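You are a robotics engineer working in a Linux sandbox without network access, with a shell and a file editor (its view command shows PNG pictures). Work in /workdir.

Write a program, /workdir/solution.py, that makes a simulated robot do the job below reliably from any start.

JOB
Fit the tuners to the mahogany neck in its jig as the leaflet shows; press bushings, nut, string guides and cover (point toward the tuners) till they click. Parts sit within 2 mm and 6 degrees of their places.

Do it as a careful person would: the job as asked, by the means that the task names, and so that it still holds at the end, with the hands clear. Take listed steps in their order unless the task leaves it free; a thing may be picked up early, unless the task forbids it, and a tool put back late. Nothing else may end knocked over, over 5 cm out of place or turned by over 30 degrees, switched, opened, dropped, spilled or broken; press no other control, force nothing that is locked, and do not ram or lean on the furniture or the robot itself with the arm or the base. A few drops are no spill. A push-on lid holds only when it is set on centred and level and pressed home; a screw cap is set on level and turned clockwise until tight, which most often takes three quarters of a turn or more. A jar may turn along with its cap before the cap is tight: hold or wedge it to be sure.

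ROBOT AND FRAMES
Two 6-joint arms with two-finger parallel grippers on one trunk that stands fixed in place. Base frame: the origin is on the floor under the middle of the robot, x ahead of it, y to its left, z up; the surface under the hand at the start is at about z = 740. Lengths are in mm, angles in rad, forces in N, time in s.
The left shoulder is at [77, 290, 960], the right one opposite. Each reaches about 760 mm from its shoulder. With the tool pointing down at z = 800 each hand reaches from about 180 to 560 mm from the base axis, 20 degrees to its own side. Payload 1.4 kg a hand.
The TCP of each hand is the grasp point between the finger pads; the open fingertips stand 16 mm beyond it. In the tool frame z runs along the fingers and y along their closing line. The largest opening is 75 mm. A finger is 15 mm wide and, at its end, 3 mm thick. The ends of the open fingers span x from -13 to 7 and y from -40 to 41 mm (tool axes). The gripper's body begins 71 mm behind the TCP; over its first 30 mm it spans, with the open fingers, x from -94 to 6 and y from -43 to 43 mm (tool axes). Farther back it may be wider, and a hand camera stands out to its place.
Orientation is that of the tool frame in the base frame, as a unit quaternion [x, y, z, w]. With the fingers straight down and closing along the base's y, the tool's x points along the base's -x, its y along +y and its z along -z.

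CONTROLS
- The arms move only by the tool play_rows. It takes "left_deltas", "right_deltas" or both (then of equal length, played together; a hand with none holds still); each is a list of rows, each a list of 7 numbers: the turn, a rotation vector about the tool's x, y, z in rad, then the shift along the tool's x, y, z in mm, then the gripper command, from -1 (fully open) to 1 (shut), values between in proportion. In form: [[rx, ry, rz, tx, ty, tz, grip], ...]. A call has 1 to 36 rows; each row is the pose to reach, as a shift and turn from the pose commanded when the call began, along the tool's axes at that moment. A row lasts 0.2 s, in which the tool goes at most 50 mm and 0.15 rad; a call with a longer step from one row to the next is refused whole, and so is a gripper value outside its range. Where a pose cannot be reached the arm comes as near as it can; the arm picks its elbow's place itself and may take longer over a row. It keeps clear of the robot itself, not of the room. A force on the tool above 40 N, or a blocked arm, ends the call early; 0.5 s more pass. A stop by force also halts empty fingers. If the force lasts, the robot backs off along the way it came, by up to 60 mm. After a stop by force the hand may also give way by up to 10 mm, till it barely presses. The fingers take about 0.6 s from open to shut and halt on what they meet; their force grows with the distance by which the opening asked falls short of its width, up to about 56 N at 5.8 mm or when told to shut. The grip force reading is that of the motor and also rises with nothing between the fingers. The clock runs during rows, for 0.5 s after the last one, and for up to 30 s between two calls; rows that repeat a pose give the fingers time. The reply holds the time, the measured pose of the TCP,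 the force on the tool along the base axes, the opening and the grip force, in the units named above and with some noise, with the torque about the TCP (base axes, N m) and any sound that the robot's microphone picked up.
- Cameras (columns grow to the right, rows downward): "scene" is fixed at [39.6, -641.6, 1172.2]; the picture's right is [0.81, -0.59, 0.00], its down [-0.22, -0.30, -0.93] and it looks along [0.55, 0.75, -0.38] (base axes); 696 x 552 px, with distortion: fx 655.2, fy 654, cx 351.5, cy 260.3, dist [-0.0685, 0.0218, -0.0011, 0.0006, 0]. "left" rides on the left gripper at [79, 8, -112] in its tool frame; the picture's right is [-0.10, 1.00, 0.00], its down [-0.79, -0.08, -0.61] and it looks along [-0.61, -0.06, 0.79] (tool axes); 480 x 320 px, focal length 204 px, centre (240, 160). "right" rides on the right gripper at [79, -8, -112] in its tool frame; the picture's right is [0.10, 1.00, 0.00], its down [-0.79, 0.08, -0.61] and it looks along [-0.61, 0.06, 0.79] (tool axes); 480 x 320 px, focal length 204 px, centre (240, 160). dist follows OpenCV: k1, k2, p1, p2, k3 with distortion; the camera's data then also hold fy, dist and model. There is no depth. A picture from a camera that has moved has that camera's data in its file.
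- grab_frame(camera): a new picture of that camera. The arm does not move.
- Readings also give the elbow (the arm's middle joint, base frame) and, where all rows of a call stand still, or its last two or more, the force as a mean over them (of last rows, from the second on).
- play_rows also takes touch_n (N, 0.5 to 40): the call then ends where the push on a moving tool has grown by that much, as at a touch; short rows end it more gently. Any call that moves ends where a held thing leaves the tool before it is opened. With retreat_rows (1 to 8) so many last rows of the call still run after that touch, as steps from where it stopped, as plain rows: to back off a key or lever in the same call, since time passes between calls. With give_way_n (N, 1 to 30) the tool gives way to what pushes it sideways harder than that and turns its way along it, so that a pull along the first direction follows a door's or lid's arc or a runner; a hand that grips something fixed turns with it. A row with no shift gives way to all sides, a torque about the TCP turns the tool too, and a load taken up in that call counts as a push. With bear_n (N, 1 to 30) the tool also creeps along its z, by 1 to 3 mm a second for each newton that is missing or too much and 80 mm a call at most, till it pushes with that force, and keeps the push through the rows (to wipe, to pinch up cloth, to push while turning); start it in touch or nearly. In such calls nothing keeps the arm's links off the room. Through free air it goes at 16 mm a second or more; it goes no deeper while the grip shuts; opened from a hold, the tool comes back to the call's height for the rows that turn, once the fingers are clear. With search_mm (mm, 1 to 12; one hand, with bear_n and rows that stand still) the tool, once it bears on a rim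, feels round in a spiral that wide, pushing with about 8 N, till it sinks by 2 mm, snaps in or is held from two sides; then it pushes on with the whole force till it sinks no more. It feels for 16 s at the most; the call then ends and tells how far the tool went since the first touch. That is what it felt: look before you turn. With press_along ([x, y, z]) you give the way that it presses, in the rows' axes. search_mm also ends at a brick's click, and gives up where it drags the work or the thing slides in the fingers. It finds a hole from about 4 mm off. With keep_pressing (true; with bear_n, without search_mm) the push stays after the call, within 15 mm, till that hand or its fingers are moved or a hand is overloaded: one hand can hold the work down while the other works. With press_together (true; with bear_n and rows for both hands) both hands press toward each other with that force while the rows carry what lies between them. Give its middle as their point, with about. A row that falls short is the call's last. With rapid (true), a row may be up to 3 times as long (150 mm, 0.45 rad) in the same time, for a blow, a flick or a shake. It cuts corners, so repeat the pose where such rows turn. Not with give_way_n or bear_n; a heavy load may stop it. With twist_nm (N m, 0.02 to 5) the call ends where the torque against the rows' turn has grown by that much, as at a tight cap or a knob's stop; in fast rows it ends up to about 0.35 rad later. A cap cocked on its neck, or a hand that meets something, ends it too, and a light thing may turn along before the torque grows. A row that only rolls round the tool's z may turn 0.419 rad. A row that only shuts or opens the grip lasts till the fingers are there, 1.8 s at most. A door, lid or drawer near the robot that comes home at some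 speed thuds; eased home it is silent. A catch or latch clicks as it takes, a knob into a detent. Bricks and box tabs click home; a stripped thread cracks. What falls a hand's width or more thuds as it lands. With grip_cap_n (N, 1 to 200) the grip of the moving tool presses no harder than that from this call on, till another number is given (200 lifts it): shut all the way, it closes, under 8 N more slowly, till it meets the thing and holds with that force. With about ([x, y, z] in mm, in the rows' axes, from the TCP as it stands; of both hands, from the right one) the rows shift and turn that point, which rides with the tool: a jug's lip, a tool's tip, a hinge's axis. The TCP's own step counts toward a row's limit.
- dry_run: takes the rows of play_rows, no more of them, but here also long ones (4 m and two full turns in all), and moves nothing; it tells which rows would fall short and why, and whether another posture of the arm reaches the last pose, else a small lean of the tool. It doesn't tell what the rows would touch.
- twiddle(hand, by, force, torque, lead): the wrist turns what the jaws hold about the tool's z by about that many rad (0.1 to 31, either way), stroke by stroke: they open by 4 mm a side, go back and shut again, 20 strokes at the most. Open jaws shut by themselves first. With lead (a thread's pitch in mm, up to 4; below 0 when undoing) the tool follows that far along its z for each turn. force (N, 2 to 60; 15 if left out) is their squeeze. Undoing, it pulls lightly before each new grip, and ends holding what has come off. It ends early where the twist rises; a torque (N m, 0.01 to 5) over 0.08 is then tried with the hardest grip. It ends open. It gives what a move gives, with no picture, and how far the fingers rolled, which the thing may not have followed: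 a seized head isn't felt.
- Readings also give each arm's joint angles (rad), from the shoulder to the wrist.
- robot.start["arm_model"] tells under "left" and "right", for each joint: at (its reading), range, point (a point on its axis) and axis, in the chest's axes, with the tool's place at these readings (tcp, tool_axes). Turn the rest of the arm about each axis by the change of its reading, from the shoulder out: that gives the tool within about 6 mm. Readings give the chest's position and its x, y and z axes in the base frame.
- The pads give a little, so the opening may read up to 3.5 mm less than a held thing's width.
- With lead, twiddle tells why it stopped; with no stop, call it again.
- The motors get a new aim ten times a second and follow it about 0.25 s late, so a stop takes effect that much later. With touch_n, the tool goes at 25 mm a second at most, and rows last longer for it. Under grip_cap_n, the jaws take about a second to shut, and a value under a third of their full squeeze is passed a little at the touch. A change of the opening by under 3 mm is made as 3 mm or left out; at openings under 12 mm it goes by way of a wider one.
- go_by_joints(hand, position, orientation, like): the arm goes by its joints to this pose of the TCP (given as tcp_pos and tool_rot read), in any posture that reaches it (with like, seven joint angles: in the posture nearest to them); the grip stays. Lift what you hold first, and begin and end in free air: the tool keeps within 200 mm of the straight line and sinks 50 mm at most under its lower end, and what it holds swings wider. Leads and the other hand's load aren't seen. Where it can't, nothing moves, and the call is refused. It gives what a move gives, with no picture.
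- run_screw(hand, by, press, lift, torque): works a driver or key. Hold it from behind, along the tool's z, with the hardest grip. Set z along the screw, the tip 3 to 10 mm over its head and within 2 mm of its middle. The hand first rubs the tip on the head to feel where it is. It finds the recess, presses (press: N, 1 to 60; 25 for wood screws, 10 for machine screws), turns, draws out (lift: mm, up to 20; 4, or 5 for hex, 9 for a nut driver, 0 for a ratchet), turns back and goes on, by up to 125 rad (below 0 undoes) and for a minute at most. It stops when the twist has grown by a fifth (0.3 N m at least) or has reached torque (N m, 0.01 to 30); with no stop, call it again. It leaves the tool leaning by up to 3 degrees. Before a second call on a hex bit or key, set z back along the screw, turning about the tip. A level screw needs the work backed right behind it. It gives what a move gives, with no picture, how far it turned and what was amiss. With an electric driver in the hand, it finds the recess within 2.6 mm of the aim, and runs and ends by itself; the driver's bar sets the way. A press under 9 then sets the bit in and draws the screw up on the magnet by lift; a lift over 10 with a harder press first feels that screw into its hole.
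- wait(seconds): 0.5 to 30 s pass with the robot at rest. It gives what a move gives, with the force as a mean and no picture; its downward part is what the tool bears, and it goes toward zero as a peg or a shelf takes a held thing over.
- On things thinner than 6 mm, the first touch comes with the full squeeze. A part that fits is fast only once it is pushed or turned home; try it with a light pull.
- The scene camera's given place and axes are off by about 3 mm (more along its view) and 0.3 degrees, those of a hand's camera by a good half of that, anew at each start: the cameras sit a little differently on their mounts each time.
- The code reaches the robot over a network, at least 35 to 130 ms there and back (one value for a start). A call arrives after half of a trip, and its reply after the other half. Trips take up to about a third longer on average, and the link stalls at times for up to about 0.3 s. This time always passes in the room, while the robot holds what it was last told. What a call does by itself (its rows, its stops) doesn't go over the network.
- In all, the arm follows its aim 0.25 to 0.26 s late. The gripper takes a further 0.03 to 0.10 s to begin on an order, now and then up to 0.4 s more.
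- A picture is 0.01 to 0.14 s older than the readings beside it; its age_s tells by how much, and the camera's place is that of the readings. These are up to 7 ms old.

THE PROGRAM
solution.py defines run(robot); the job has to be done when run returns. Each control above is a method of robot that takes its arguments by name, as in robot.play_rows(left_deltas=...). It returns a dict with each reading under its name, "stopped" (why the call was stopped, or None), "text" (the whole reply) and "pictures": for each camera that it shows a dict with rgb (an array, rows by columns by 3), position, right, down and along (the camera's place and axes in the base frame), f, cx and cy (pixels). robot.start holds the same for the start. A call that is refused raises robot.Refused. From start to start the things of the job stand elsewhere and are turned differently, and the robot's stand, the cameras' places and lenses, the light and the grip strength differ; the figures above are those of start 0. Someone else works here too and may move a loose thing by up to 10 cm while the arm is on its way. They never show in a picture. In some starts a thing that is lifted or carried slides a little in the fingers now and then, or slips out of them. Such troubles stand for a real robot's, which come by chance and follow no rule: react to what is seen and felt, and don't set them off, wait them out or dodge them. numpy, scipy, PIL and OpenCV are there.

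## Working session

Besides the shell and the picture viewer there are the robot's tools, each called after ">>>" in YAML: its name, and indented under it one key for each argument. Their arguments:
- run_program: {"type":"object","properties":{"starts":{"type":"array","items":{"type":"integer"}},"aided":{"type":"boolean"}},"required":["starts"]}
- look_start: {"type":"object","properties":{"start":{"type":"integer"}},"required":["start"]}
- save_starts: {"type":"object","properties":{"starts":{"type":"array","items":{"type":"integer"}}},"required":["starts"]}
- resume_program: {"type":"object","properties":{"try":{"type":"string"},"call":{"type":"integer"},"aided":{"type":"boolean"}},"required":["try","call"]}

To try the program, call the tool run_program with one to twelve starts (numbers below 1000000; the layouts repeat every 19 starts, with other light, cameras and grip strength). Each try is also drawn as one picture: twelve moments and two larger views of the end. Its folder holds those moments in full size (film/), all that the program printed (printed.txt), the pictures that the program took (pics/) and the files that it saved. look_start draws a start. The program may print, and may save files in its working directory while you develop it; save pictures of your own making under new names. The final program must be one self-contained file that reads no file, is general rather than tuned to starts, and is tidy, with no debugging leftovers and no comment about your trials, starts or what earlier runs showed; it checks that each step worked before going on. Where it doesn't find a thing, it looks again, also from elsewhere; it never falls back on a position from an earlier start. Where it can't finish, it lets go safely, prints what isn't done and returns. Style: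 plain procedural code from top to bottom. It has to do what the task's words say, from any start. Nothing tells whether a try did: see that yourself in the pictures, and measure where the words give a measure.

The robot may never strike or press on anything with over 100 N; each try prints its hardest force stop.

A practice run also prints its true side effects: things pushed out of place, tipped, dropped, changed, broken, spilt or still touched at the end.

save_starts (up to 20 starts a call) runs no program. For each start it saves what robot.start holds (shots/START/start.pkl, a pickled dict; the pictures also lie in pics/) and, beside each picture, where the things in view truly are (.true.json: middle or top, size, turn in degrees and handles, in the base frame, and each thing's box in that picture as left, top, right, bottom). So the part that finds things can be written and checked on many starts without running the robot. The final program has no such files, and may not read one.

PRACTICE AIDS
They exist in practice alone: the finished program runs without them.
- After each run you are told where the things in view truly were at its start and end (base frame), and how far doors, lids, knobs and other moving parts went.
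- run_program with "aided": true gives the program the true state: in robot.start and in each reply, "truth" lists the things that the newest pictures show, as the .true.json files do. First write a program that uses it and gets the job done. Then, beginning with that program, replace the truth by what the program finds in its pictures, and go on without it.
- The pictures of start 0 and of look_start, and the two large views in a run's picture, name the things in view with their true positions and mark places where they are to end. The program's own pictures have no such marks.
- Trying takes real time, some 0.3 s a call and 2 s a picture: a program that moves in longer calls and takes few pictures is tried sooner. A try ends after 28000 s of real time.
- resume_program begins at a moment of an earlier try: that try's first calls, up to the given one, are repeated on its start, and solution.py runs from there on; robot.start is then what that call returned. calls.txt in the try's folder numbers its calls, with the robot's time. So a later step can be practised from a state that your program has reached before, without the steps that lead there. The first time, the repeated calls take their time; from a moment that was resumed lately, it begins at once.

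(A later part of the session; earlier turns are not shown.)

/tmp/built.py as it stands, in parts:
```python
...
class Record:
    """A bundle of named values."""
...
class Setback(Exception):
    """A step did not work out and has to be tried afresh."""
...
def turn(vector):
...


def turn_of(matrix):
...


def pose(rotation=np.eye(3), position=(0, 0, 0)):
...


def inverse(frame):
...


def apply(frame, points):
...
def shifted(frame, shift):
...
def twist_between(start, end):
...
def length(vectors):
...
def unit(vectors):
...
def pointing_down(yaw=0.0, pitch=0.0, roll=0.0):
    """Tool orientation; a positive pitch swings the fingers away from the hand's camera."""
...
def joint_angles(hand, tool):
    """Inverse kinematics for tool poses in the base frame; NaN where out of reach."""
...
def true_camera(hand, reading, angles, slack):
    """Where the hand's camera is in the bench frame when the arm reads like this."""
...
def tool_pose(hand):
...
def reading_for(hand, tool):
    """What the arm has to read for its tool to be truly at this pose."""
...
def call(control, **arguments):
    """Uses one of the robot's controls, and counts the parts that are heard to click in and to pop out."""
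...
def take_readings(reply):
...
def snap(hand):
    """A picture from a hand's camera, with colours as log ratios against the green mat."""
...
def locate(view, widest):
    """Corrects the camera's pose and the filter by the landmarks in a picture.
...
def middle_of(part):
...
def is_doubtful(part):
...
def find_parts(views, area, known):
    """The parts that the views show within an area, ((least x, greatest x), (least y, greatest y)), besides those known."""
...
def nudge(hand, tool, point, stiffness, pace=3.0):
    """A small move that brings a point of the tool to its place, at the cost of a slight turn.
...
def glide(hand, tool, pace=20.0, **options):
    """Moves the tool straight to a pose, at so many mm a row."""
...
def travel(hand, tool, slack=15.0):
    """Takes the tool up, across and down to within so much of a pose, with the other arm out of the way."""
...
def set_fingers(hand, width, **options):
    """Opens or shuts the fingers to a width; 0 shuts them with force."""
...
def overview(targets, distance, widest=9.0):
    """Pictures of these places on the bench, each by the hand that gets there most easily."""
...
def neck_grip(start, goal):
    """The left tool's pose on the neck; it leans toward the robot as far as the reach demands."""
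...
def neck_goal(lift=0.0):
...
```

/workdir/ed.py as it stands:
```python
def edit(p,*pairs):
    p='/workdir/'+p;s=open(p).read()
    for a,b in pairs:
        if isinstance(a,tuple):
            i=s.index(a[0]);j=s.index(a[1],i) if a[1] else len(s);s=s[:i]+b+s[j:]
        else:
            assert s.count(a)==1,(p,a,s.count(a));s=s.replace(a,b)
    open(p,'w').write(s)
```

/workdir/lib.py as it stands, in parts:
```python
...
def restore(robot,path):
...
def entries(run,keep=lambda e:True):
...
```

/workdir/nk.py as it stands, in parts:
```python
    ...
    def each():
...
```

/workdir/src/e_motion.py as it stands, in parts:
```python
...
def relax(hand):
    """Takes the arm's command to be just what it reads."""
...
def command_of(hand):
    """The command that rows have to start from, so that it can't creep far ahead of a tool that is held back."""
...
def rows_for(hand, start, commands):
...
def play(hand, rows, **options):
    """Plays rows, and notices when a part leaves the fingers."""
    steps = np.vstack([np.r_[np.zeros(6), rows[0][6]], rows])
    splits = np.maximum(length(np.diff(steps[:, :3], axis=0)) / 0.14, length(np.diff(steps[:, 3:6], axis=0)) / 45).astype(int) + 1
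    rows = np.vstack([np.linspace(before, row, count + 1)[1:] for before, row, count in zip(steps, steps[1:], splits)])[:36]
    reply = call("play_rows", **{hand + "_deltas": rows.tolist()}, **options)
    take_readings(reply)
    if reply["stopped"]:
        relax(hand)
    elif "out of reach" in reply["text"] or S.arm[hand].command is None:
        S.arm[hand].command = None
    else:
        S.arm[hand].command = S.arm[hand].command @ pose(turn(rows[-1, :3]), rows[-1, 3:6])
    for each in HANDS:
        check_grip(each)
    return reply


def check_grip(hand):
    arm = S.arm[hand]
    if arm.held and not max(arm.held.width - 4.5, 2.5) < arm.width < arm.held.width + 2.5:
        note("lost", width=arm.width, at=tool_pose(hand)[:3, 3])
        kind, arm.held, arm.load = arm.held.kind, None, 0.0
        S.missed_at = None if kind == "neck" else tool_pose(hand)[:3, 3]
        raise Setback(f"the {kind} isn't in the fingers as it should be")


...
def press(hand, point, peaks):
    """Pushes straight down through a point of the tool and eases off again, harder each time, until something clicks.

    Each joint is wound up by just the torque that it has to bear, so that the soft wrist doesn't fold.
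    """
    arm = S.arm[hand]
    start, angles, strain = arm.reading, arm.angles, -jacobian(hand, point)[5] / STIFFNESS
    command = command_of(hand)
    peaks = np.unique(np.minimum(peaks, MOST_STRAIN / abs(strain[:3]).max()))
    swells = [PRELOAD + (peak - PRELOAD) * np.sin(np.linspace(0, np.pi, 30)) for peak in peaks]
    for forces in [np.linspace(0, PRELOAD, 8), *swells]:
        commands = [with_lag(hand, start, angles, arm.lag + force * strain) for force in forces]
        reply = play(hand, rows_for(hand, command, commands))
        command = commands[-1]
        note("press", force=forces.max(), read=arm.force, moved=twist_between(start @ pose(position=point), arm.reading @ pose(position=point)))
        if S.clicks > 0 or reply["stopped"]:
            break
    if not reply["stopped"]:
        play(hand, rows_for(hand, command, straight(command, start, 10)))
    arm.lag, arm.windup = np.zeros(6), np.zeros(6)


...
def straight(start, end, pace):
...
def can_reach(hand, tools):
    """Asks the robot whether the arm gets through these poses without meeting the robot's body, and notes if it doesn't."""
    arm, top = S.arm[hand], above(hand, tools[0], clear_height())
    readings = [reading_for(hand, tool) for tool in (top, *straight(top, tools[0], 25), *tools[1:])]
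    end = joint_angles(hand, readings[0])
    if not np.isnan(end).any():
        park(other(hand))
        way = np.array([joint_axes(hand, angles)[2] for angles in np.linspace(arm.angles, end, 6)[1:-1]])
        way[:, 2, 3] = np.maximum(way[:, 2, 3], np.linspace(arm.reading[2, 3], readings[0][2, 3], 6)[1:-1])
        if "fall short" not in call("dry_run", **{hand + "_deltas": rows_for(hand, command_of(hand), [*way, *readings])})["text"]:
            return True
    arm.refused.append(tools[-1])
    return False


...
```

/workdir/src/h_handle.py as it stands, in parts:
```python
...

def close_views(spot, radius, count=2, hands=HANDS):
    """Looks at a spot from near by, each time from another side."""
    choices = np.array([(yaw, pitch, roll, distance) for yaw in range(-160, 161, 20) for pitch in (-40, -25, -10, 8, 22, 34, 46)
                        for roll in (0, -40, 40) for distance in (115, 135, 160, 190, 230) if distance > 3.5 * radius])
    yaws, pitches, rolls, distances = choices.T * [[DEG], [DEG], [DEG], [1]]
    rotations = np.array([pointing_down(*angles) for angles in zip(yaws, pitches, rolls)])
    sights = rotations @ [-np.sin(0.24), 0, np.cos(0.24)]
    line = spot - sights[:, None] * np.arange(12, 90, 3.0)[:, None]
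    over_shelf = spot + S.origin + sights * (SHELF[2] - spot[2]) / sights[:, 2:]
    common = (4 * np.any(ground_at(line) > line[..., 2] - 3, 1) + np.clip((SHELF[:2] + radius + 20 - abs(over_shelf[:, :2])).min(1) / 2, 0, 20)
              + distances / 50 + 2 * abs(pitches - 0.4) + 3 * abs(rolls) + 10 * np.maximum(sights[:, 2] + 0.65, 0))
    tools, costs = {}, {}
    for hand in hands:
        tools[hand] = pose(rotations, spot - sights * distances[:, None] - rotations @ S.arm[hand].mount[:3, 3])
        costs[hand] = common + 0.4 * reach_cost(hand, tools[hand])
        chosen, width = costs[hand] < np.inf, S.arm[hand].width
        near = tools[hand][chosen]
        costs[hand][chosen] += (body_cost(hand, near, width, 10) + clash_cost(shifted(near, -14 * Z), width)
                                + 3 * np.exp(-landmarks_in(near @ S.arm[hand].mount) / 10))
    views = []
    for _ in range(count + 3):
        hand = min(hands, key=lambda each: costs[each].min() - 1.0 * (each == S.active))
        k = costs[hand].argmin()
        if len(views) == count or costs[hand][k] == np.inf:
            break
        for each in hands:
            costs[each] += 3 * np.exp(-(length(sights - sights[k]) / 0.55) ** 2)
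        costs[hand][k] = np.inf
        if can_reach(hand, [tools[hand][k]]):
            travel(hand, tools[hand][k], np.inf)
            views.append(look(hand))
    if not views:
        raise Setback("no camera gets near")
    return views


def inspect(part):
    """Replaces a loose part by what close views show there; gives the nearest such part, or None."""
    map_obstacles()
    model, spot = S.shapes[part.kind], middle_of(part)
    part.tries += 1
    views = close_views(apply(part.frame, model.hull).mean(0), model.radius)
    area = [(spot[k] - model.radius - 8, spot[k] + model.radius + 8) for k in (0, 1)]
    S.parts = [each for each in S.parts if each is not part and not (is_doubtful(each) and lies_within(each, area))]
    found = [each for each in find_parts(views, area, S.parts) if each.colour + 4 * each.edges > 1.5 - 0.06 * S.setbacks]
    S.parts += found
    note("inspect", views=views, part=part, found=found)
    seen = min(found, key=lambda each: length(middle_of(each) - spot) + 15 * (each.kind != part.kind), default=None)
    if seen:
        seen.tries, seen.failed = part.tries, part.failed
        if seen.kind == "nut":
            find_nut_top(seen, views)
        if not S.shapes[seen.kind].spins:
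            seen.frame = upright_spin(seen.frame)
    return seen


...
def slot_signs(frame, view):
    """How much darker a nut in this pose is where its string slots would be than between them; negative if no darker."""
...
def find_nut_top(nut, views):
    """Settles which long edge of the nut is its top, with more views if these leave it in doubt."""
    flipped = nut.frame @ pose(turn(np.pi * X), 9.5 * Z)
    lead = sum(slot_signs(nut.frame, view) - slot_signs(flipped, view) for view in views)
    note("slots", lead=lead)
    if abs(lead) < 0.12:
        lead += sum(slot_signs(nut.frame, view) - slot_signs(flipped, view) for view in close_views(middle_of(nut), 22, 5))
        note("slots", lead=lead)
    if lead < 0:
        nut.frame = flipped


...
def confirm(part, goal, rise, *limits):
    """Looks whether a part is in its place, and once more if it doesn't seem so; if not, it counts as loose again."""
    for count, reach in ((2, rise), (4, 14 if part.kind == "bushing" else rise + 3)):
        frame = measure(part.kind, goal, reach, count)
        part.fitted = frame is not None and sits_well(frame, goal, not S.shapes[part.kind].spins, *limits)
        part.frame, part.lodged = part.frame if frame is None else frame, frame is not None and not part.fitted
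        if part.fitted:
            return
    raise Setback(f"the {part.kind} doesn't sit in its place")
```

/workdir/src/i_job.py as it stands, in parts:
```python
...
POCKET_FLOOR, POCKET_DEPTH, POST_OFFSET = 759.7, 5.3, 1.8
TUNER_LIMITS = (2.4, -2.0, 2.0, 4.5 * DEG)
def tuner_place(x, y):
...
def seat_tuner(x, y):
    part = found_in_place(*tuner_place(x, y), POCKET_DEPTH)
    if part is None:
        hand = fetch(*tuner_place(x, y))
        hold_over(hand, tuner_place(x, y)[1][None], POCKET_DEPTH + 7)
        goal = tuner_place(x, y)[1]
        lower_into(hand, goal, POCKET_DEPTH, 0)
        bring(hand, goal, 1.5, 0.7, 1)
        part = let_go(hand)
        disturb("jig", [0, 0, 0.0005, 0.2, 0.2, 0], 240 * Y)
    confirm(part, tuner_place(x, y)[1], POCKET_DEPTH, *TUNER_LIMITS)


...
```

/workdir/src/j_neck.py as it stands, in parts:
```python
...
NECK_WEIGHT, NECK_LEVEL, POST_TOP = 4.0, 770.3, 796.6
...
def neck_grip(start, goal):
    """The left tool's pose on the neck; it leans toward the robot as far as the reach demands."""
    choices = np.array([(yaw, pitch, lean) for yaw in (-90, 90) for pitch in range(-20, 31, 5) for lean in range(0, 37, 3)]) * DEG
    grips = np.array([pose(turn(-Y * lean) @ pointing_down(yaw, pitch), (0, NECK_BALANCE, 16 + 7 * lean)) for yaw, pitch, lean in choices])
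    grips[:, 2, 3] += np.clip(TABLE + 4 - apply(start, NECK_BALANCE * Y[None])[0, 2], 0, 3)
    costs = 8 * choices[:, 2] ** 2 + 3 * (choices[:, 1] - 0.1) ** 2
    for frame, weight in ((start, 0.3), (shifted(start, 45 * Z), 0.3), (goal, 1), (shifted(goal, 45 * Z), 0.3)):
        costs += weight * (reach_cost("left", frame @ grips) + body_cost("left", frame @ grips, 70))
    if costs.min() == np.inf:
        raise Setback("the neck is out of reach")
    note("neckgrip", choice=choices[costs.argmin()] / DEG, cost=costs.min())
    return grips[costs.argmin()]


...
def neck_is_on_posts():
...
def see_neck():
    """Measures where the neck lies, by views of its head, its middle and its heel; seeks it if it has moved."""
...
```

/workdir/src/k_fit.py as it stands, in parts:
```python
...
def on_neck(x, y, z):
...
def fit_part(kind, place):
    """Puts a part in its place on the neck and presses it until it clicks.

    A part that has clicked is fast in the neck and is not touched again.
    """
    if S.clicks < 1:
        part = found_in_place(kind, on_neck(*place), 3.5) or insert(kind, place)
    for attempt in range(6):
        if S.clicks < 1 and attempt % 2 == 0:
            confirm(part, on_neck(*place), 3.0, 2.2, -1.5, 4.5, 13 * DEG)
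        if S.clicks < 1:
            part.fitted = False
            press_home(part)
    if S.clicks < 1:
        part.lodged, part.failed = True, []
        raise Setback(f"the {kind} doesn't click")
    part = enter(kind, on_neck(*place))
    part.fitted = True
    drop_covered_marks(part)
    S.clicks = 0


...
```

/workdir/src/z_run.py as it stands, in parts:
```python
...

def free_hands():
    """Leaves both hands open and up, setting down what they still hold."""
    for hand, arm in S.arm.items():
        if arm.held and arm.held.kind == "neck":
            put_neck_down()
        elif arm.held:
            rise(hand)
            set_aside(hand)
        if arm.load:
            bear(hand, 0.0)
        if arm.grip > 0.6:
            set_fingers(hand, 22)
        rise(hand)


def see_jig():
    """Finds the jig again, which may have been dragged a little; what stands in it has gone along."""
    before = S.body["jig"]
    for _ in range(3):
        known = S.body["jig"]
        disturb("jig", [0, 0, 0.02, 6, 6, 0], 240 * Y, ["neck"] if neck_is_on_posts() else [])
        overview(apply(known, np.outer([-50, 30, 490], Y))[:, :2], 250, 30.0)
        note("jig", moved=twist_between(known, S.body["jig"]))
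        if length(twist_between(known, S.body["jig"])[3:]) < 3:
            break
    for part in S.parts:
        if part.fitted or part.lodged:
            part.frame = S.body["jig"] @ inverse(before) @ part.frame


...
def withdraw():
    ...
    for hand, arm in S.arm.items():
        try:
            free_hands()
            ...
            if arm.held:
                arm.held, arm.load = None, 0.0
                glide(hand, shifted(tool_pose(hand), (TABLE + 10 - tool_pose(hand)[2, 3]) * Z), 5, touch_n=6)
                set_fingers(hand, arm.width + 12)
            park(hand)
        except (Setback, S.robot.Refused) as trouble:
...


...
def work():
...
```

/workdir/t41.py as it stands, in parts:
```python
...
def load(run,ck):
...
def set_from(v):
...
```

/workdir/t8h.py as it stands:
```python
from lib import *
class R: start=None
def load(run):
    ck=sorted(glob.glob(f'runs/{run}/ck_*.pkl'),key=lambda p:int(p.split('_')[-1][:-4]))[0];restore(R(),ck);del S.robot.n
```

>>> resume_program:
  try: "runs/064_start11"
  call: 83
  aided: true

```text
start 11: the program crashed; ended at 89 s after 1 calls; force stops 0; side effects: none; picture: runs/066_start11/film.png
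truly, at the start (base frame, mm): mahogany neck middle [663.0, 280.0, 777.0], turned -91.0 degrees; bass side tuner middle [455.0, -77.0, 768.0], turned -142.0 degrees; bass side tuner middle [699.0, -176.0, 762.0], turned -53.0 degrees; bass side tuner middle [690.0, -73.0, 762.0], turned 129.0 degrees; treble side tuner middle [394.0, -169.0, 762.0], turned 158.0 degrees; treble side tuner middle [602.0, -187.0, 767.0], turned 72.0 degrees; treble side tuner middle [495.0, -251.0, 762.0], turned -173.0 degrees; tuner bushing middle [443.0, 77.0, 747.0], turned 66.0 degrees; tuner bushing middle [413.0, 179.0, 753.0], turned -90.0 degrees; tuner bushing middle [431.0, -17.0, 753.0], turned -40.0 degrees; tuner bushing middle [421.0, 298.0, 753.0], turned 178.0 degrees; tuner bushing middle [379.0, -5.0, 744.0], turned 31.0 degrees; tuner bushing middle [380.0, 63.0, 744.0], turned -142.0 degrees; bone nut middle [463.0, 392.0, 742.0], turned 126.0 degrees; truss rod cover middle [396.0, 352.0, 754.0], turned 79.0 degrees; string guide middle [451.0, 226.0, 748.0], turned -22.0 degrees
truly, at the end (base frame, mm): mahogany neck middle [663.0, 280.0, 777.0], turned -91.0 degrees; bass side tuner middle [455.0, -77.0, 768.0], turned -142.0 degrees; bass side tuner middle [699.0, -176.0, 762.0], turned -53.0 degrees; bass side tuner middle [690.0, -73.0, 762.0], turned 129.0 degrees; treble side tuner middle [394.0, -169.0, 762.0], turned 158.0 degrees; treble side tuner middle [602.0, -187.0, 767.0], turned 72.0 degrees; treble side tuner middle [495.0, -251.0, 762.0], turned -173.0 degrees; tuner bushing middle [443.0, 77.0, 747.0], turned 66.0 degrees; tuner bushing middle [413.0, 179.0, 753.0], turned -90.0 degrees; tuner bushing middle [431.0, -17.0, 753.0],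 turned -40.0 degrees; tuner bushing middle [421.0, 298.0, 753.0], turned 178.0 degrees; tuner bushing middle [379.0, -5.0, 744.0], turned 31.0 degrees; tuner bushing middle [380.0, 63.0, 744.0], turned -142.0 degrees; bone nut middle [463.0, 392.0, 742.0], turned 126.0 degrees; truss rod cover middle [396.0, 352.0, 754.0], turned 79.0 degrees; string guide middle [451.0, 226.0, 748.0], turned -22.0 degrees
84 7s
Traceback (most recent call last):
  File "solution.py", line 12, in run
    p=json.load(open('/workdir/runs/064_start11/pics/%d_left.json'%n));R=pose(turn(turn_of(np.c_[p["right"],p["down"],p["along"]])),p["position"])@inverse(arm.mount)
                ~~~~^^^^^^^^^^^^^^^^^^^^^^^^^^^^^^^^^^^^^^^^^^^^^^^^^
FileNotFoundError: [Errno 2] No such file or directory: '/workdir/runs/064_start11/pics/1500_left.json'
```

```bash
cd /workdir && ls runs/064_start11/pics | grep json | sort -n | awk -F_ '$1>1490 && $1<1530' | tr '\n' ' '; sed -i 's/%d_left.json.%n/%d_left.json'"'"'%(n-1)/' solution.py; grep -n "left.json" solution.py | cut -c1-100
```

```text
1495_left.json 1502_right.json 1509_left.json 1526_left.json 12:            p=json.load(open('/workdir/runs/064_start11/pics/%d_left.json'%(n-1)));R=pose(turn(tu
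```

```bash
cd /workdir && cat > t42.py <<'E'
from t41 import *
load('064_start11',1456);out=[];arm=S.arm['left']
P=[json.load(open(f)) for f in glob.glob('runs/064_start11/pics/1[5-9]??_left.json')+glob.glob('runs/064_start11/pics/2???_left.json')]
for e in entries('064_start11',lambda e:e['what']=='measure' and e['call'] in(1505,1526)):
    for v in e['views']:
        if v.hand=='left':
            set_from(v);c=arm.reading@arm.mount;p=min(P,key=lambda p:length(p['position']-c[:3,3])+100*length(p['along']-c[:3,2]))
            R=pose(turn(turn_of(np.c_[p["right"],p["down"],p["along"]])),p["position"])@inverse(arm.mount);out.append(R);print(v.matches,p['age_s'],p['position']-c[:3,3],joint_angles('left',R))
pickle.dump(out,open('t42.pkl','wb'))
E
python t42.py; python mk.py 064_start11/ck_83 <<'E'
arm=S.arm['left'];set_fingers('left',18);T=pickle.load(open('/workdir/t42.pkl','rb'))
for n in (0,1,4,0):
    R=T[n]
    tool=true_camera('left',R,joint_angles('left',R),np.zeros(6))@arm.tool_in_camera
    travel('left',shifted(tool,-40*X+10*Z),np.inf)
    travel('left',tool,np.inf);r0=arm.reading;keep=S.state.copy(),S.spread.copy(),dict(S.body)
    print(n,joint_angles('left',R),arm.angles,(r0-R)[:3,3])
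    for k in range(3):
        S.state,S.spread,S.body=keep[0].copy(),keep[1].copy(),dict(keep[2])
        v=snap('left');c0=v.camera;q=ARM_STATE['left'].stop-6;S.spread[q:q+6,q:q+6]+=np.diag([.01]*3+[2]*3)**2
        locate(v,14);d=twist_between(c0@arm.tool_in_camera,v.camera@arm.tool_in_camera);m=twist_between(r0,arm.reading)
        print(k,'q3 %.2f'%arm.angles[2],v.matches,d[:3]/DEG,d[3:],'read moved',m[:3]/DEG,m[3:])
        take_readings(call('wait',seconds=1.0))
    S.state,S.spread,S.body=keep
E
```

```text
1 0.091 [-0.31 -0.41 -0.59] [ 0.48  1.16  0.71  0.74  1.45 -0.17]
0 0.12 [-0.3  -0.26 -0.58] [0.53 1.14 0.67 0.87 1.87 0.48]
70 0.117 [ 0.22  0.38 -0.55] [ 0.48  1.17  0.71  0.74  1.46 -0.16]
1 0.089 [-0.07  0.06 -0.61] [0.53 1.12 0.72 0.83 1.87 0.48]
17 0.103 [ 0.59 -0.36 -1.85] [ 0.41  1.17  0.76  0.74  0.93 -0.8 ]
```

>>> resume_program:
  try: "runs/064_start11"
  call: 83
  aided: true

```text
start 11: the program ran to its end; ended at 138 s after 49 calls; force stops 0; side effects: none; picture: runs/067_start11/film.png
truly, at the start (base frame, mm): mahogany neck middle [663.0, 280.0, 777.0], turned -91.0 degrees; bass side tuner middle [455.0, -77.0, 768.0], turned -142.0 degrees; bass side tuner middle [699.0, -176.0, 762.0], turned -53.0 degrees; bass side tuner middle [690.0, -73.0, 762.0], turned 129.0 degrees; treble side tuner middle [394.0, -169.0, 762.0], turned 158.0 degrees; treble side tuner middle [602.0, -187.0, 767.0], turned 72.0 degrees; treble side tuner middle [495.0, -251.0, 762.0], turned -173.0 degrees; tuner bushing middle [443.0, 77.0, 747.0], turned 66.0 degrees; tuner bushing middle [413.0, 179.0, 753.0], turned -90.0 degrees; tuner bushing middle [431.0, -17.0, 753.0], turned -40.0 degrees; tuner bushing middle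 [421.0, 298.0, 753.0], turned 178.0 degrees; tuner bushing middle [379.0, -5.0, 744.0], turned 31.0 degrees; tuner bushing middle [380.0, 63.0, 744.0], turned -142.0 degrees; bone nut middle [463.0, 392.0, 742.0], turned 126.0 degrees; truss rod cover middle [396.0, 352.0, 754.0], turned 79.0 degrees; string guide middle [451.0, 226.0, 748.0], turned -22.0 degrees
truly, at the end (base frame, mm): mahogany neck middle [663.0, 280.0, 777.0], turned -91.0 degrees; bass side tuner middle [455.0, -77.0, 768.0], turned -142.0 degrees; bass side tuner middle [699.0, -176.0, 762.0], turned -53.0 degrees; bass side tuner middle [690.0, -73.0, 762.0], turned 129.0 degrees; treble side tuner middle [394.0, -169.0, 762.0], turned 158.0 degrees; treble side tuner middle [602.0, -187.0, 767.0], turned 72.0 degrees; treble side tuner middle [495.0, -251.0, 762.0], turned -173.0 degrees; tuner bushing middle [413.0, 179.0, 753.0], turned -90.0 degrees; tuner bushing middle [431.0, -17.0, 753.0], turned -40.0 degrees; tuner bushing middle [421.0, 298.0, 753.0], turned 178.0 degrees; tuner bushing middle [379.0, -5.0, 744.0], turned 31.0 degrees; bone nut middle [463.0, 392.0, 742.0], turned 126.0 degrees; truss rod cover middle [396.0, 352.0, 754.0], turned 79.0 degrees; string guide middle [451.0, 226.0, 748.0], turned -22.0 degrees; string guide middle [392.0, 307.0, 753.0], turned 127.0 degrees; tuner board middle [545.0, -155.0, 744.0], turned -90.0 degrees
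0 [ 0.48  1.16  0.71  0.74  1.45 -0.17] [ 0.48  1.18  0.69  0.75  1.46 -0.17] [-0.6  1.2 -3.6]
0 q3 0.69 6 [0. 0. 0.] [0. 0. 0.] read moved [-0.18 -0.07 -0.04] [ 0.93 -0.19  1.11]
1 q3 0.67 243 [ 0.08 -0.01 -0.01] [-1.16 -0.51  0.9 ] read moved [-0.63 -0.97 -0.04] [ 4.62 -2.13  6.95]
2 q3 0.67 244 [ 0.14 -0.03  0.03] [-1.49 -0.28  0.39] read moved [-0.61 -0.93 -0.04] [ 4.48 -2.03  6.67]
1 [0.53 1.14 0.67 0.87 1.87 0.48] [0.53 1.15 0.67 0.87 1.87 0.47] [ 0.26  1.83 -1.94]
0 q3 0.67 10 [0. 0. 0.] [0. 0. 0.] read moved [-0.07  0.02  0.03] [-0.22 -0.24  0.18]
1 q3 0.65 295 [-0.4   0.15 -0.09] [-1.27 -0.64  0.33] read moved [-0.72 -1.08  0.1 ] [ 4.54 -1.9   7.53]
2 q3 0.65 294 [-0.39  0.11 -0.06] [-1.38 -0.59  0.32] read moved [-0.71 -1.05  0.11] [ 4.51 -1.87  7.28]
4 [ 0.41  1.17  0.76  0.74  0.93 -0.8 ] [ 0.41  1.18  0.75  0.75  0.92 -0.8 ] [ 0.56 -0.52  1.35]
0 q3 0.75 46 [-0.46  0.17 -0.07] [ 3.6  -0.87  0.58] read moved [-0.25 -0.19  0.01] [ 1.47 -0.38  1.31]
1 q3 0.73 171 [ 0.39  0.11 -0.06] [-0.16  0.29 -0.07] read moved [-0.55 -0.96  0.  ] [ 4.91 -1.82  5.95]
2 q3 0.73 186 [ 0.48  0.19 -0.11] [-0.32  0.08 -0.34] read moved [-0.53 -0.93 -0.01] [ 4.72 -1.84  5.72]
0 [ 0.48  1.16  0.71  0.74  1.45 -0.17] [ 0.48  1.18  0.69  0.75  1.45 -0.16] [ 0.7  0.3 -3.4]
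0 q3 0.69 236 [ 0.12 -0.09  0.11] [-1.82  0.14  0.72] read moved [-0.08 -0.05  0.1 ] [ 0.34  0.22 -0.02]
1 q3 0.69 239 [ 0.12 -0.03  0.08] [-1.98  0.14  0.69] read moved [-0.11 -0.12  0.12] [0.61 0.21 0.54]
2 q3 0.69 248 [ 0.1  -0.04  0.07] [-1.68  0.29  0.58] read moved [-0.12 -0.14  0.11] [0.42 0.08 0.9 ]
132 25s
```

```bash
cd /workdir && python mk.py 064_start11/ck_83 <<'E'
arm=S.arm['left'];set_fingers('left',18)
def trace():
    r=[arm.reading[:3,3]]
    for k in range(4): take_readings(call('wait',seconds=0.5));r.append(arm.reading[:3,3])
    return length(np.array(r[:-1])-r[-1]).round(1)
for x in (-90,-40,0,20,35,45,55):
    tool=pose(pointing_down(-0.3,0.35),(x,0,860))
    try:
        travel('left',tool,np.inf);a=trace()
        glide('left',shifted(tool,-25*Z));b=trace()
        nudge('left',shifted(tool_pose('left'),[2,0,-4]),12*Z,[70]*3);c=trace()
        nudge('left',shifted(tool_pose('left'),[-2,1,0]),12*Z,[70]*3);d=trace()
        print('q3 %.2f'%arm.angles[2],a,b,c,d)
    except Setback as e: print(e)
E
```

```text
(no output)
```

>>> resume_program:
  try: "runs/064_start11"
  call: 83
  aided: true

```text
start 11: the program ran to its end; ended at 246 s after 155 calls; force stops 0; side effects: none; picture: runs/068_start11/film.png
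truly, at the start (base frame, mm): mahogany neck middle [663.0, 280.0, 777.0], turned -91.0 degrees; bass side tuner middle [455.0, -77.0, 768.0], turned -142.0 degrees; bass side tuner middle [699.0, -176.0, 762.0], turned -53.0 degrees; bass side tuner middle [690.0, -73.0, 762.0], turned 129.0 degrees; treble side tuner middle [394.0, -169.0, 762.0], turned 158.0 degrees; treble side tuner middle [602.0, -187.0, 767.0], turned 72.0 degrees; treble side tuner middle [495.0, -251.0, 762.0], turned -173.0 degrees; tuner bushing middle [443.0, 77.0, 747.0], turned 66.0 degrees; tuner bushing middle [413.0, 179.0, 753.0], turned -90.0 degrees; tuner bushing middle [431.0, -17.0, 753.0], turned -40.0 degrees; tuner bushing middle [421.0, 298.0, 753.0], turned 178.0 degrees; tuner bushing middle [379.0, -5.0, 744.0], turned 31.0 degrees; tuner bushing middle [380.0, 63.0, 744.0], turned -142.0 degrees; bone nut middle [463.0, 392.0, 742.0], turned 126.0 degrees; truss rod cover middle [396.0, 352.0, 754.0], turned 79.0 degrees; string guide middle [451.0, 226.0, 748.0], turned -22.0 degrees
truly, at the end (base frame, mm): mahogany neck middle [663.0, 280.0, 777.0], turned -91.0 degrees; bass side tuner middle [455.0, -77.0, 768.0], turned -142.0 degrees; bass side tuner middle [699.0, -176.0, 762.0], turned -53.0 degrees; treble side tuner middle [394.0, -169.0, 762.0], turned 158.0 degrees; treble side tuner middle [602.0, -187.0, 767.0], turned 72.0 degrees; treble side tuner middle [495.0, -251.0, 762.0], turned -173.0 degrees; tuner bushing middle [443.0, 77.0, 747.0], turned 66.0 degrees; tuner bushing middle [413.0, 179.0, 753.0], turned -90.0 degrees; tuner bushing middle [431.0, -17.0, 753.0], turned -40.0 degrees; tuner bushing middle [421.0, 298.0, 753.0], turned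 178.0 degrees; tuner bushing middle [379.0, -5.0, 744.0], turned 31.0 degrees; tuner bushing middle [380.0, 63.0, 744.0], turned -142.0 degrees; bone nut middle [463.0, 392.0, 742.0], turned 126.0 degrees; truss rod cover middle [396.0, 352.0, 754.0], turned 79.0 degrees; string guide middle [451.0, 226.0, 748.0], turned -22.0 degrees; string guide middle [392.0, 307.0, 753.0], turned 127.0 degrees
q3 1.33 [1.2 0.2 0.2 0.1] [0.4 0.4 0.3 0.1] [0.2 0.2 0.1 0.1] [0.5 0.4 0.2 0.1]
q3 0.93 [0.5 0.1 0.1 0.1] [0.2 0.1 0.  0.2] [0.2 0.1 0.1 0. ] [0.2 0.1 0.  0. ]
q3 0.29 [0.8 0.4 0.3 0.2] [15.1  3.5  2.5  0.1] [1.7 0.2 0.2 0.1] [0.9 0.1 0.1 0.1]
q3 0.31 [17.9  3.4  0.2  0.1] [0.4 0.2 0.1 0.1] [0.1 0.1 0.1 0. ] [1.5 0.1 0.1 0. ]
q3 0.42 [3.6 0.2 0.1 0.1] [0.6 0.4 0.4 0.2] [0.9 0.1 0.1 0. ] [3.1 0.3 0.2 0.1]
q3 0.37 [7.2 2.8 2.8 0.1] [0.3 0.1 0.1 0.1] [0.5 0.3 0.2 0.1] [1.5 0.2 0.1 0.1]
q3 0.31 [8.4 2.7 0.5 0.1] [0.3 0.2 0.1 0.1] [0.3 0.2 0.1 0. ] [5.9 0.2 0.1 0.1]
238 45s
```

```bash
cd /workdir && for r in runs/060_* runs/064_*; do grep -h " lost \| setback" $r/log.txt | awk -v r=${r#runs/} '$2=="lost" {l=$0; getline; sub(/.*trouble=the /,""); sub(/ isn.*/,""); print r, l, $0}' | sed 's/  */ /g' | grep -v neck; done
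```

```text
060_start3 788 lost width=0.00 at=[-111.4 97.8 838.9] bushing
060_start3 1072 lost width=12.90 at=[-179.9 281.8 760.8] bushing
060_start8 213 lost width=0.00 at=[-155.6 -202.4 776.8] far tuner
064_start11 1051 lost width=0.00 at=[-108.1 -46.8 772.7] bushing
064_start17 379 lost width=0.00 at=[ 133. -229.2 782.8] near tuner
064_start17 975 lost width=8.50 at=[-143.1 202.9 768.5] bushing
064_start2 172 lost width=0.00 at=[ 163.3 -155.7 793.2] far tuner
064_start2 680 lost width=8.30 at=[-134.4 1.6 773.4] bushing
064_start2 1290 lost width=0.00 at=[-130.8 412.4 791.7] nut
064_start2 1837 lost width=0.00 at=[-163.1 373.9 775.3] cover
064_start2 2139 lost width=0.00 at=[-95. 246.3 759.6] guide
064_start4 1831 lost width=0.00 at=[ 82.2 54.1 783.5] guide
064_start4 2104 lost width=0.00 at=[ 73.9 91.9 802.7] guide
064_start5 290 lost width=0.00 at=[-100.6 -283.1 809.1] near tuner
```

```bash
cd /workdir && cp -r src src_bak_064 && python - <<'E'
from ed import edit
edit('src/e_motion.py',
('''    take_readings(reply)
    if reply["stopped"]:
        relax(hand)''','''    take_readings(reply)
    if S.arm[hand].angles[2] < 0.9:  # a stretched arm goes on swinging for a while
        take_readings(call("wait", seconds=1.0))
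    if reply["stopped"]:
        relax(hand)'''),
('''        reply = play(hand, rows_for(hand, command, commands))
        command = commands[-1]
''','''        rows = rows_for(hand, command, commands)
        if falls_short(hand, rows):
            break
        stopped = play(hand, rows)["stopped"]
        command = arm.reading if stopped else commands[-1]
'''),
('''        if S.clicks > 0 or reply["stopped"]:
            break
    if not reply["stopped"]:
        play(hand, rows_for(hand, command, straight(command, start, 10)))
''','''        if S.clicks > 0 or stopped:
            break
    play(hand, rows_for(hand, command, straight(command, start, 10)))
'''),
('''def check_grip(hand):''','''def falls_short(hand, rows):
    return "fall short" in call("dry_run", **{hand + "_deltas": rows})["text"]


def check_grip(hand):'''),
('''        if "fall short" not in call("dry_run", **{hand + "_deltas": rows_for(hand, command_of(hand), [*way, *readings])})["text"]:''',
'''        if not falls_short(hand, rows_for(hand, command_of(hand), [*way, *readings])):'''))
edit('src/j_neck.py',
('for lean in range(0, 37, 3)]','for lean in range(0, 33, 2)]'),
('''it leans toward the robot as far as the reach demands."""''','''it leans no farther than the reach demands, lest the neck roll in the fingers."""'''),
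('''    costs = 8 * choices[:, 2] ** 2 + 3''','''    costs = 8 * choices[:, 2] ** 2 + 0.08 * np.maximum(choices[:, 2] / DEG - 18, 0) ** 2 + 3'''))
edit('src/z_run.py',
('''def free_hands():''','''def lay_down(hand):
    """Lowers whatever is between the fingers until it touches, and lets go of it."""
    arm = S.arm[hand]
    arm.held, arm.load = None, 0.0
    glide(hand, shifted(tool_pose(hand), (TABLE + 12 - tool_pose(hand)[2, 3]) * Z), 5, touch_n=12)
    set_fingers(hand, arm.width + 25)


def free_hands():'''),
('''        if arm.grip > 0.6:
            set_fingers(hand, 22)''','''        if arm.grip > 0.9 and arm.width > 20:
            lay_down(hand)
        elif arm.grip > 0.6:
            set_fingers(hand, 22)'''),
('''                arm.held, arm.load = None, 0.0
                glide(hand, shifted(tool_pose(hand), (TABLE + 10 - tool_pose(hand)[2, 3]) * Z), 5, touch_n=6)
                set_fingers(hand, arm.width + 12)
''','''                lay_down(hand)
'''),
('''        overview(apply(known, np.outer([-50, 30, 490], Y))[:, :2], 250, 30.0)
''','''        views = overview(apply(known, np.outer([-50, 30, 490], Y))[:, :2], 250, 30.0)
        if neck_is_on_posts() and sum(view.neck_matches for view in views) < 60:
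            seat = inverse(S.body["neck"]) @ S.body["jig"]
            see_neck()
            if abs(S.body["neck"][2, 3] - NECK_LEVEL) < 2:
                S.body["jig"] = S.body["neck"] @ seat
'''))
edit('src/k_fit.py',
('''        if S.clicks < 1 and attempt % 2 == 0:
            confirm(part, on_neck(*place), 3.0, 2.2, -1.5, 4.5, 13 * DEG)
''','''        if S.clicks < 1 and attempt % 2 == 0 and not confirm(part, on_neck(*place), 3.0, 2.2, -1.5, 4.5, 13 * DEG):
            if attempt or part.lodged:
                raise Setback(f"the {kind} doesn't sit in its place")
            part.frame = pose(part.frame[:3, :3], on_neck(*place)[:3, 3] + Z)
'''))
edit('src/h_handle.py',
('''        if part.fitted:
            return
    raise Setback(f"the {part.kind} doesn't sit in its place")''','''        if part.fitted:
            break
    return part.fitted'''))
edit('src/i_job.py',
('''    confirm(part, tuner_place(x, y)[1], POCKET_DEPTH, *TUNER_LIMITS)
''','''    if not confirm(part, tuner_place(x, y)[1], POCKET_DEPTH, *TUNER_LIMITS):
        raise Setback(f"the {part.kind} doesn't sit in its place")
'''))
E
grep -n "def confirm" -A14 src/h_handle.py; grep -n "def press(" -A26 src/e_motion.py | tail -16
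for r in 064_start17 064_start5 064_start1 060_start6; do n=$(grep "guide isn't where" runs/$r/log.txt | head -1 | cut -d' ' -f1); echo == $r $n; ./sb.sh $r $((n-50)) $((n+70)) 150 | grep -v "checkp" | head -22;  python t10.py $r guide $((n-50)) $((n+70)) | cut -c1-500; done
```

```text
416:def confirm(part, goal, rise, *limits):
417-    """Looks whether a part is in its place, and once more if it doesn't seem so; if not, it counts as loose again."""
418-    for count, reach in ((2, rise), (4, 14 if part.kind == "bushing" else rise + 3)):
419-        frame = measure(part.kind, goal, reach, count)
420-        part.fitted = frame is not None and sits_well(frame, goal, not S.shapes[part.kind].spins, *limits)
421-        part.frame, part.lodged = part.frame if frame is None else frame, frame is not None and not part.fitted
422-        if part.fitted:
423-            break
424-    return part.fitted
183-        commands = [with_lag(hand, start, angles, arm.lag + force * strain) for force in forces]
184-        rows = rows_for(hand, command, commands)
185-        if falls_short(hand, rows):
186-            break
187-        stopped = play(hand, rows)["stopped"]
188-        command = arm.reading if stopped else commands[-1]
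189-        note("press", force=forces.max(), read=arm.force, moved=twist_between(start @ pose(position=point), arm.reading @ pose(position=point)))
190-        if S.clicks > 0 or stopped:
191-            break
192-    play(hand, rows_for(hand, command, straight(command, start, 10)))
193-    arm.lag, arm.windup = np.zeros(6), np.zeros(6)
194-
195-
196-def bear(hand, load):
197-    """Winds the joints up to carry this weight."""
198-    arm = S.arm[hand]
== 064_start17 1617
1569 >> play_rows heard: snap
1582 inspect m164/40,m153/35 <guide [-89.8 171.7 755.7] t180 c1.01 e0.35> found=<guide [-91. 172.2 757.2] t172 c0.82 e0.29>
1584 plan left width=7.00 direct=False cost=12.58
1589 before m125/28 <guide [-91.2 172.5 757.2] t172 c0.92 e0.28> ch=[-0.1 0. -0. -0.2 0.3 -0.]
1595 shut miss=[-0.2 0.2 -0.1 -1.1 0.6 0.4] width=5.80
1602 held m112/48 <guide [-127.7 313.6 770.5] t113 c0.64 e0.32> ch=[-0. -0. -0. 0.2 -0.9 -0.1]
1605 aside off=[0.6 0.2 -0.2 -0.6 0.8 2.2] <guide [-127.3 313.8 760.1] t113 c0.00 e0.00>
1617 inspect m245/70,m101/29 <guide [-127.9 314.5 762.3] t112 c0.00 e1.00> found=
1617 setback the guide isn't where it was put
1649 recount m316/74,m305/178,m324/245,m275/87 found=<guide [-124.7 309.7 750.5] t73 c0.54 e0.18>
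1659 measure m47/13,m82/69 <guide [21.8 70.5 777.9] t7 c-0.46 e0.15> off=[-2.8 -6.9 -0.1 2.5 -1.3 -0.2]
1669 inspect m121/0,m132/7 <guide [-168.8 181.7 741.5] t73 c0.83 e0.22> found=<guide [-168.7 182.1 742.3] t72 c0.74 e0.29>
1671 plan left width=11.00 direct=False cost=7.60
1676 before m167/26 <guide [-168.7 181.6 742.3] t72 c0.52 e0.29> ch=[0. 0. 0.2 -0. -0.5 -0.]
1681 shut miss=[-0. -0. 0.1 0.1 -0.5 0.] width=9.60
1572 checkpoint (351 105 748 180); 1595 shut (350 104 749 177); 1602 held (312 253 765 119); 1605 aside (311 254 757 119); 1617 inspect (313 248 753 73); 
== 064_start5 1686
1639 inspect m133/43,m162/29 <guide [-91.9 188.6 741.5] t73 c0.61 e0.18> found=<guide [-90.6 188.9 741.5] t73 c0.66 e0.24>
1641 plan left width=7.00 direct=False cost=9.60
1646 before m107/49 <guide [-91.2 187.8 741.5] t73 c0.42 e0.21> ch=[0.1 0. -0.1 -0.6 -1.1 -0.]
1665 shut miss=[-1.3 -0.6 -0.5 -0.5 0.6 0.8] width=5.50
1672 held m155/15 <guide [-119.7 129.3 761.8] t73 c0.34 e0.31> ch=[-0. 0. -0. 0.1 -0. 0.1]
1674 aside off=[0.1 0.1 0.1 1.3 -1. 0.] <guide [-118.2 127.8 750.5] t73 c0.00 e0.00>
1686 inspect m197/4,m66/2 <guide [-116.9 126.8 750.5] t73 c0.00 e1.00> found=
1686 setback the guide isn't where it was put
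1718 recount m169/39,m270/69,m236/105,m193/74 found=<guide [-117.9 126.3 750.9] t70 c0.52 e0.25>,<guide [50.3 46. 758.7] t107 c0.68 e0.21>
1730 measure m49/19,m180/102 <guide [22.9 72.2 777.9] t7 c-0.28 e0.18> off=[-7.1 -0. 0.3 1.6 -0.6 -0.2]
1740 inspect m167/40,m158/10 <guide [-117.9 126.3 750.9] t70 c0.52 e0.25> found=<guide [-117.6 126.1 750.8] t69 c0.37 e0.30>
1744 plan left width=11.00 direct=True cost=2.64
1749 before m116/6 <guide [-117.4 125.8 750.8] t69 c0.48 e0.22> ch=[0. -0. 0. 0.2 -0.4 0.]
1639 inspect (314 211 753 73); 
== 064_start1 1479
1430 inspect m105/7,m136/48 <guide [-180.4 271.1 741.5] t73 c0.81 e0.21> found=<guide [-180.6 270.9 743.3] t81 c0.89 e0.24>
1432 plan left width=11.00 direct=False cost=10.61
1437 before m138/36 <guide [-180.4 271. 743.3] t81 c0.54 e0.20> ch=[0. -0. -0.2 0.2 0. 0.]
1450 shut miss=[0.1 0.6 -0.3 -0.8 0.3 1.2] width=9.30
1457 held m133/17 <guide [-70.3 139.5 752.1] t73 c0.90 e0.31> ch=[-0.1 0. -0.1 0.5 -0. -0.5]
1460 aside off=[0.5 -0.3 0.2 0.6 1.3 0.7] <guide [-70.2 139.8 741.5] t73 c0.00 e0.00>
1472 inspect m61/5,m190/14 <guide [-69.6 141.1 742.2] t74 c0.00 e1.00> found=<guide [-68.8 140. 741.5] t73 c0.82 e0.26>
1474 plan left width=11.00 direct=True cost=3.44
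1479 before m106/0 <guide [-68.5 139.8 741.5] t73 c0.12 e0.16> ch=[-0. 0. -0. 0.3 -0.2 0.]
1479 setback the guide isn't where it was
1500 measure m121/83,m118/10 <guide [20. 72.4 780.5] t6 c-0.01 e0.14> off=[4.8 -4.4 0.2 0. 0.6 2.5]
1510 inspect m179/23,m73/13 <guide [-103.6 385.9 741.5] t73 c0.78 e0.20> found=<guide [-104. 385.5 741.4] t70 c0.83 e0.31>
1510 plan move=None
1512 drag cost=1.10 hand=left way=[13. 7.5 0.] <guide [-104. 385.5 741.4] t70 c0.83 e0.31>
1540 inspect m180/45,m75/19 <guide [-93.6 391.5 741.4] t70 c0.83 e0.31> found=<guide [-91.7 399.7 756.] t180 c0.81 e0.25>
1542 plan left width=7.00 direct=False cost=16.09
1547 before m96/23 <guide [-91.4 400.2 756.1] t180 c0.67 e0.23> ch=[0. 0. -0. 0.3 0.5 0.]
1430 inspect (218 299 744 73); 1437 before (292 424 744 73); 1457 held (316 166 754 65); 1460 aside (317 167 745 65); 1540 inspect (300 431 748 180); 
== 060_start6 1707
1662 touch <cover [0.9 75.7 780.2] t1 c0.00 e1.00> miss=[0.1 -0.2 -0.5]
1665 >> play_rows heard: snap
1678 inspect m158/17,m168/51 <guide [-91. 167.8 741.5] t73 c0.81 e0.22> found=<guide [-93.2 165.6 741.8] t73 c0.96 e0.28>
1678 plan move=None
1680 drag cost=0.65 hand=left way=[12. 0. 0.] <guide [-93.2 165.6 741.8] t73 c0.96 e0.28>
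1707 inspect m151/38,m156/39 <guide [-84.8 165.6 741.8] t73 c0.96 e0.28> found=
1707 setback the guide isn't where it was put
1738 recount m243/63,m201/89,m257/145,m340/94 found=<guide [-91.4 165.3 741.5] t73 c0.73 e0.17>
1748 measure m41/12,m96/84 <guide [21.7 72.9 778.4] t7 c-0.41 e0.18> off=[5.2 -4.3 0.1 2. 1.2 0.3]
1758 inspect m138/20,m162/44 <guide [-91.4 165.3 741.5] t73 c0.73 e0.17> found=<guide [-90.2 165.8 743.2] t78 c0.87 e0.27>
1760 plan left width=7.00 direct=False cost=9.63
1765 before m97/36 <guide [-90.1 166.3 743.2] t78 c0.56 e0.21> ch=[-0. -0. 0.3 0.2 0.4 -0.]
1774 shut miss=[0.1 -0. 0.3 -0.1 0.1 0.4] width=5.40
1662 touch (397 157 744 73); 1707 inspect (400 157 744 73); 1774 shut (400 158 746 73); 
```

```bash
cd /workdir && grep -n "close_views(" src/*.py | cut -c1-170; grep -n "def is_doubtful" -A4 src/*.py | cut -c1-200; python - <<'E'
from ed import edit
edit('src/h_handle.py',
('''def close_views(spot, radius, count=2, hands=HANDS):
    """Looks at a spot from near by, each time from another side."""''','''def close_views(spot, radius, count=2, earlier=()):
    """Looks at a spot from near by, each time from another side; gives these views along with the earlier ones."""
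    def likeness(sight):
        return 3 * np.exp(-(length(sights - sight) / 0.55) ** 2)
'''),
('''    tools, costs = {}, {}
    for hand in hands:
        tools[hand] = pose(rotations, spot''','''    common += sum(likeness(unit(spot - view.camera[:3, 3])) for view in earlier)
    tools, costs = {}, {}
    for hand in HANDS:
        tools[hand] = pose(rotations, spot'''),
('hand = min(hands, key=lambda each: costs[each].min() - 1.0','hand = min(HANDS, key=lambda each: costs[each].min() - 1.0'),
('''        for each in hands:
            costs[each] += 3 * np.exp(-(length(sights - sights[k]) / 0.55) ** 2)''','''        for each in HANDS:
            costs[each] += likeness(sights[k])'''),
('''        raise Setback("no camera gets near")
    return views''','''        raise Setback("no camera gets near")
    return [*earlier, *views]'''),
('''    views = close_views(apply(part.frame, model.hull).mean(0), model.radius)
    area''','''    area'''),
('''    found = [each for each in find_parts(views, area, S.parts) if each.colour + 4 * each.edges > 1.5 - 0.06 * S.setbacks]
''','''    views = []
    for _ in range(1 if is_doubtful(part) else 2):
        views = close_views(apply(part.frame, model.hull).mean(0), model.radius, 2, views)
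        found = [each for each in find_parts(views, area, S.parts) if each.colour + 4 * each.edges > 1.5 - 0.06 * S.setbacks]
        if found:
            break
'''),
('''        lead += sum(slot_signs(nut.frame, view) - slot_signs(flipped, view) for view in close_views(middle_of(nut), 22, 5))''',
'''        lead = sum(slot_signs(nut.frame, view) - slot_signs(flipped, view) for view in close_views(middle_of(nut), 22, 4, views))'''))
E
grep -n "def inspect" -A28 src/h_handle.py; grep -n "def map_obstacles" -A25 src/g_plan.py | cut -d- -f2-
```

```text
src/h_handle.py:13:def close_views(spot, radius, count=2, hands=HANDS):
src/h_handle.py:54:    views = close_views(apply(part.frame, model.hull).mean(0), model.radius)
src/h_handle.py:124:    views = close_views(apply(goal, model.hull).mean(0), model.radius, count)
src/h_handle.py:153:        lead += sum(slot_signs(nut.frame, view) - slot_signs(flipped, view) for view in close_views(middle_of(nut), 22, 5))
src/i_job.py:39:    views = close_views(S.body["jig"][:3, 3] + 775 * Z, 50, 3)
src/d_parts.py:458:def is_doubtful(part):
src/d_parts.py-459-    return part.edges < 0.3 and not (part.fitted or part.lodged)
src/d_parts.py-460-
src/d_parts.py-461-
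src/d_parts.py-462-def find_parts(views, area, known):
53:def inspect(part):
54-    """Replaces a loose part by what close views show there; gives the nearest such part, or None."""
55-    map_obstacles()
56-    model, spot = S.shapes[part.kind], middle_of(part)
57-    part.tries += 1
58-    area = [(spot[k] - model.radius - 8, spot[k] + model.radius + 8) for k in (0, 1)]
59-    S.parts = [each for each in S.parts if each is not part and not (is_doubtful(each) and lies_within(each, area))]
60-    views = []
61-    for _ in range(1 if is_doubtful(part) else 2):
62-        views = close_views(apply(part.frame, model.hull).mean(0), model.radius, 2, views)
63-        found = [each for each in find_parts(views, area, S.parts) if each.colour + 4 * each.edges > 1.5 - 0.06 * S.setbacks]
64-        if found:
65-            break
66-    S.parts += found
67-    note("inspect", views=views, part=part, found=found)
68-    seen = min(found, key=lambda each: length(middle_of(each) - spot) + 15 * (each.kind != part.kind), default=None)
69-    if seen:
70-        seen.tries, seen.failed = part.tries, part.failed
71-        if seen.kind == "nut":
72-            find_nut_top(seen, views)
73-        if not S.shapes[seen.kind].spins:
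74-            seen.frame = upright_spin(seen.frame)
75-    return seen
76-
77-
78-def find_loose(kind, near):
79-    """Inspects the parts that look like this kind until one proves to be so, and searches the bench when none is left."""
80-    def rank(part):
81-        glint = is_doubtful(part) and any(each.fitted and distance_to(each, middle_of(part)) < 25 for each in S.parts)
74:def map_obstacles(ignored=None):
    """Heights of the bench and of all parts but one, widened a little and a lot."""
    map_ground()
    heights = S.ground.copy()
    for part in S.parts:
        if part is not ignored:
            points = apply(part.frame, S.shapes[part.kind].skin[:, :3])
            cells = np.clip((points[:, :2] - MAP_CORNER + 0.5).astype(int), 0, np.subtract(MAP_SIZE, 1))
            np.maximum.at(heights, tuple(cells.T), points[:, 2])
    x, y = np.arange(MAP_SIZE[0]) + MAP_CORNER[0], np.arange(MAP_SIZE[1]) + MAP_CORNER[1]
    leaflet = TABLE + np.outer(np.clip(2.4 * (x - 205), 0, 300), y > -105)
    heights = np.maximum(heights, leaflet).astype(np.float32)
    S.obstacles = [cv2.dilate(heights, cv2.getStructuringElement(cv2.MORPH_ELLIPSE, (size, size))) for size in (3, 7, 13)]


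def clash_cost(tools, openings, obstacles=None, stroke=OPENING):
    """How close the gripper comes to things in these poses, as it shuts by a stroke; infinite where it would touch them."""
    def gap(points, heights):
        world = apply(tools.astype(np.float32), points.astype(np.float32))
        return (world[..., 2] - ground_at(world, heights)).min(-1)

    def both(finger):
        points = finger + np.reshape(openings, (-1, 1, 1)) * Y / 2
        return np.concatenate([points, points * [1, -1, 1]], 1)

    tight, wide, wider = obstacles or S.obstacles
```

```bash
cd /workdir && python - <<'E'
from ed import edit
edit('src/h_handle.py',('range(1 if is_doubtful(part) else 2)','range(1 if is_doubtful(part) and part.tries == 1 else 2)'))
E
cat > t40.py <<'E'
from t8h import *
restore(R(),'runs/064_start12/ck_1486.pkl');del S.robot.n
for d in (-30,0,13,20,30):
    g=neck_grip(shifted(S.body['neck'],d*X),neck_goal());T=shifted(S.body['neck'],d*X)@g;print(d,np.degrees(np.arcsin(g[0,2])),joint_angles('left',reading_for('left',T)))
v=[];g=close_views.__globals__;g.update(can_reach=lambda h,t:True,travel=lambda h,t,s:v.append((h,t)),look=lambda h:Record(camera=v[-1][1]@S.arm[h].mount))
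a=close_views(np.array([-100,200,745.]),8);b=close_views(np.array([-100,200,745.]),8,2,a);print([unit(x.camera[:3,3]-[-100,200,745]) for x in b])
E
python t40.py; python mk.py - <<'E'
work()
E
```

```text
-30 17.929172699295385 [0.05 1.08 1.02 0.7  1.65 1.58]
0 20.610614296282954 [ 0.07  1.15  0.89  0.66  1.22 -1.54]
13 25.893708792014436 [0.05 1.16 0.91 0.59 1.65 1.57]
20 24.32639197754494 [ 0.07  1.19  0.84  0.61  1.22 -1.55]
30 26.177850951835545 [ 0.07  1.21  0.81  0.58  1.22 -1.55]
[array([-0.57,  0.48,  0.67]), array([-0.37, -0.64,  0.67]), array([0.37, 0.64, 0.67]), array([-0.7 , -0.25,  0.67])]
```

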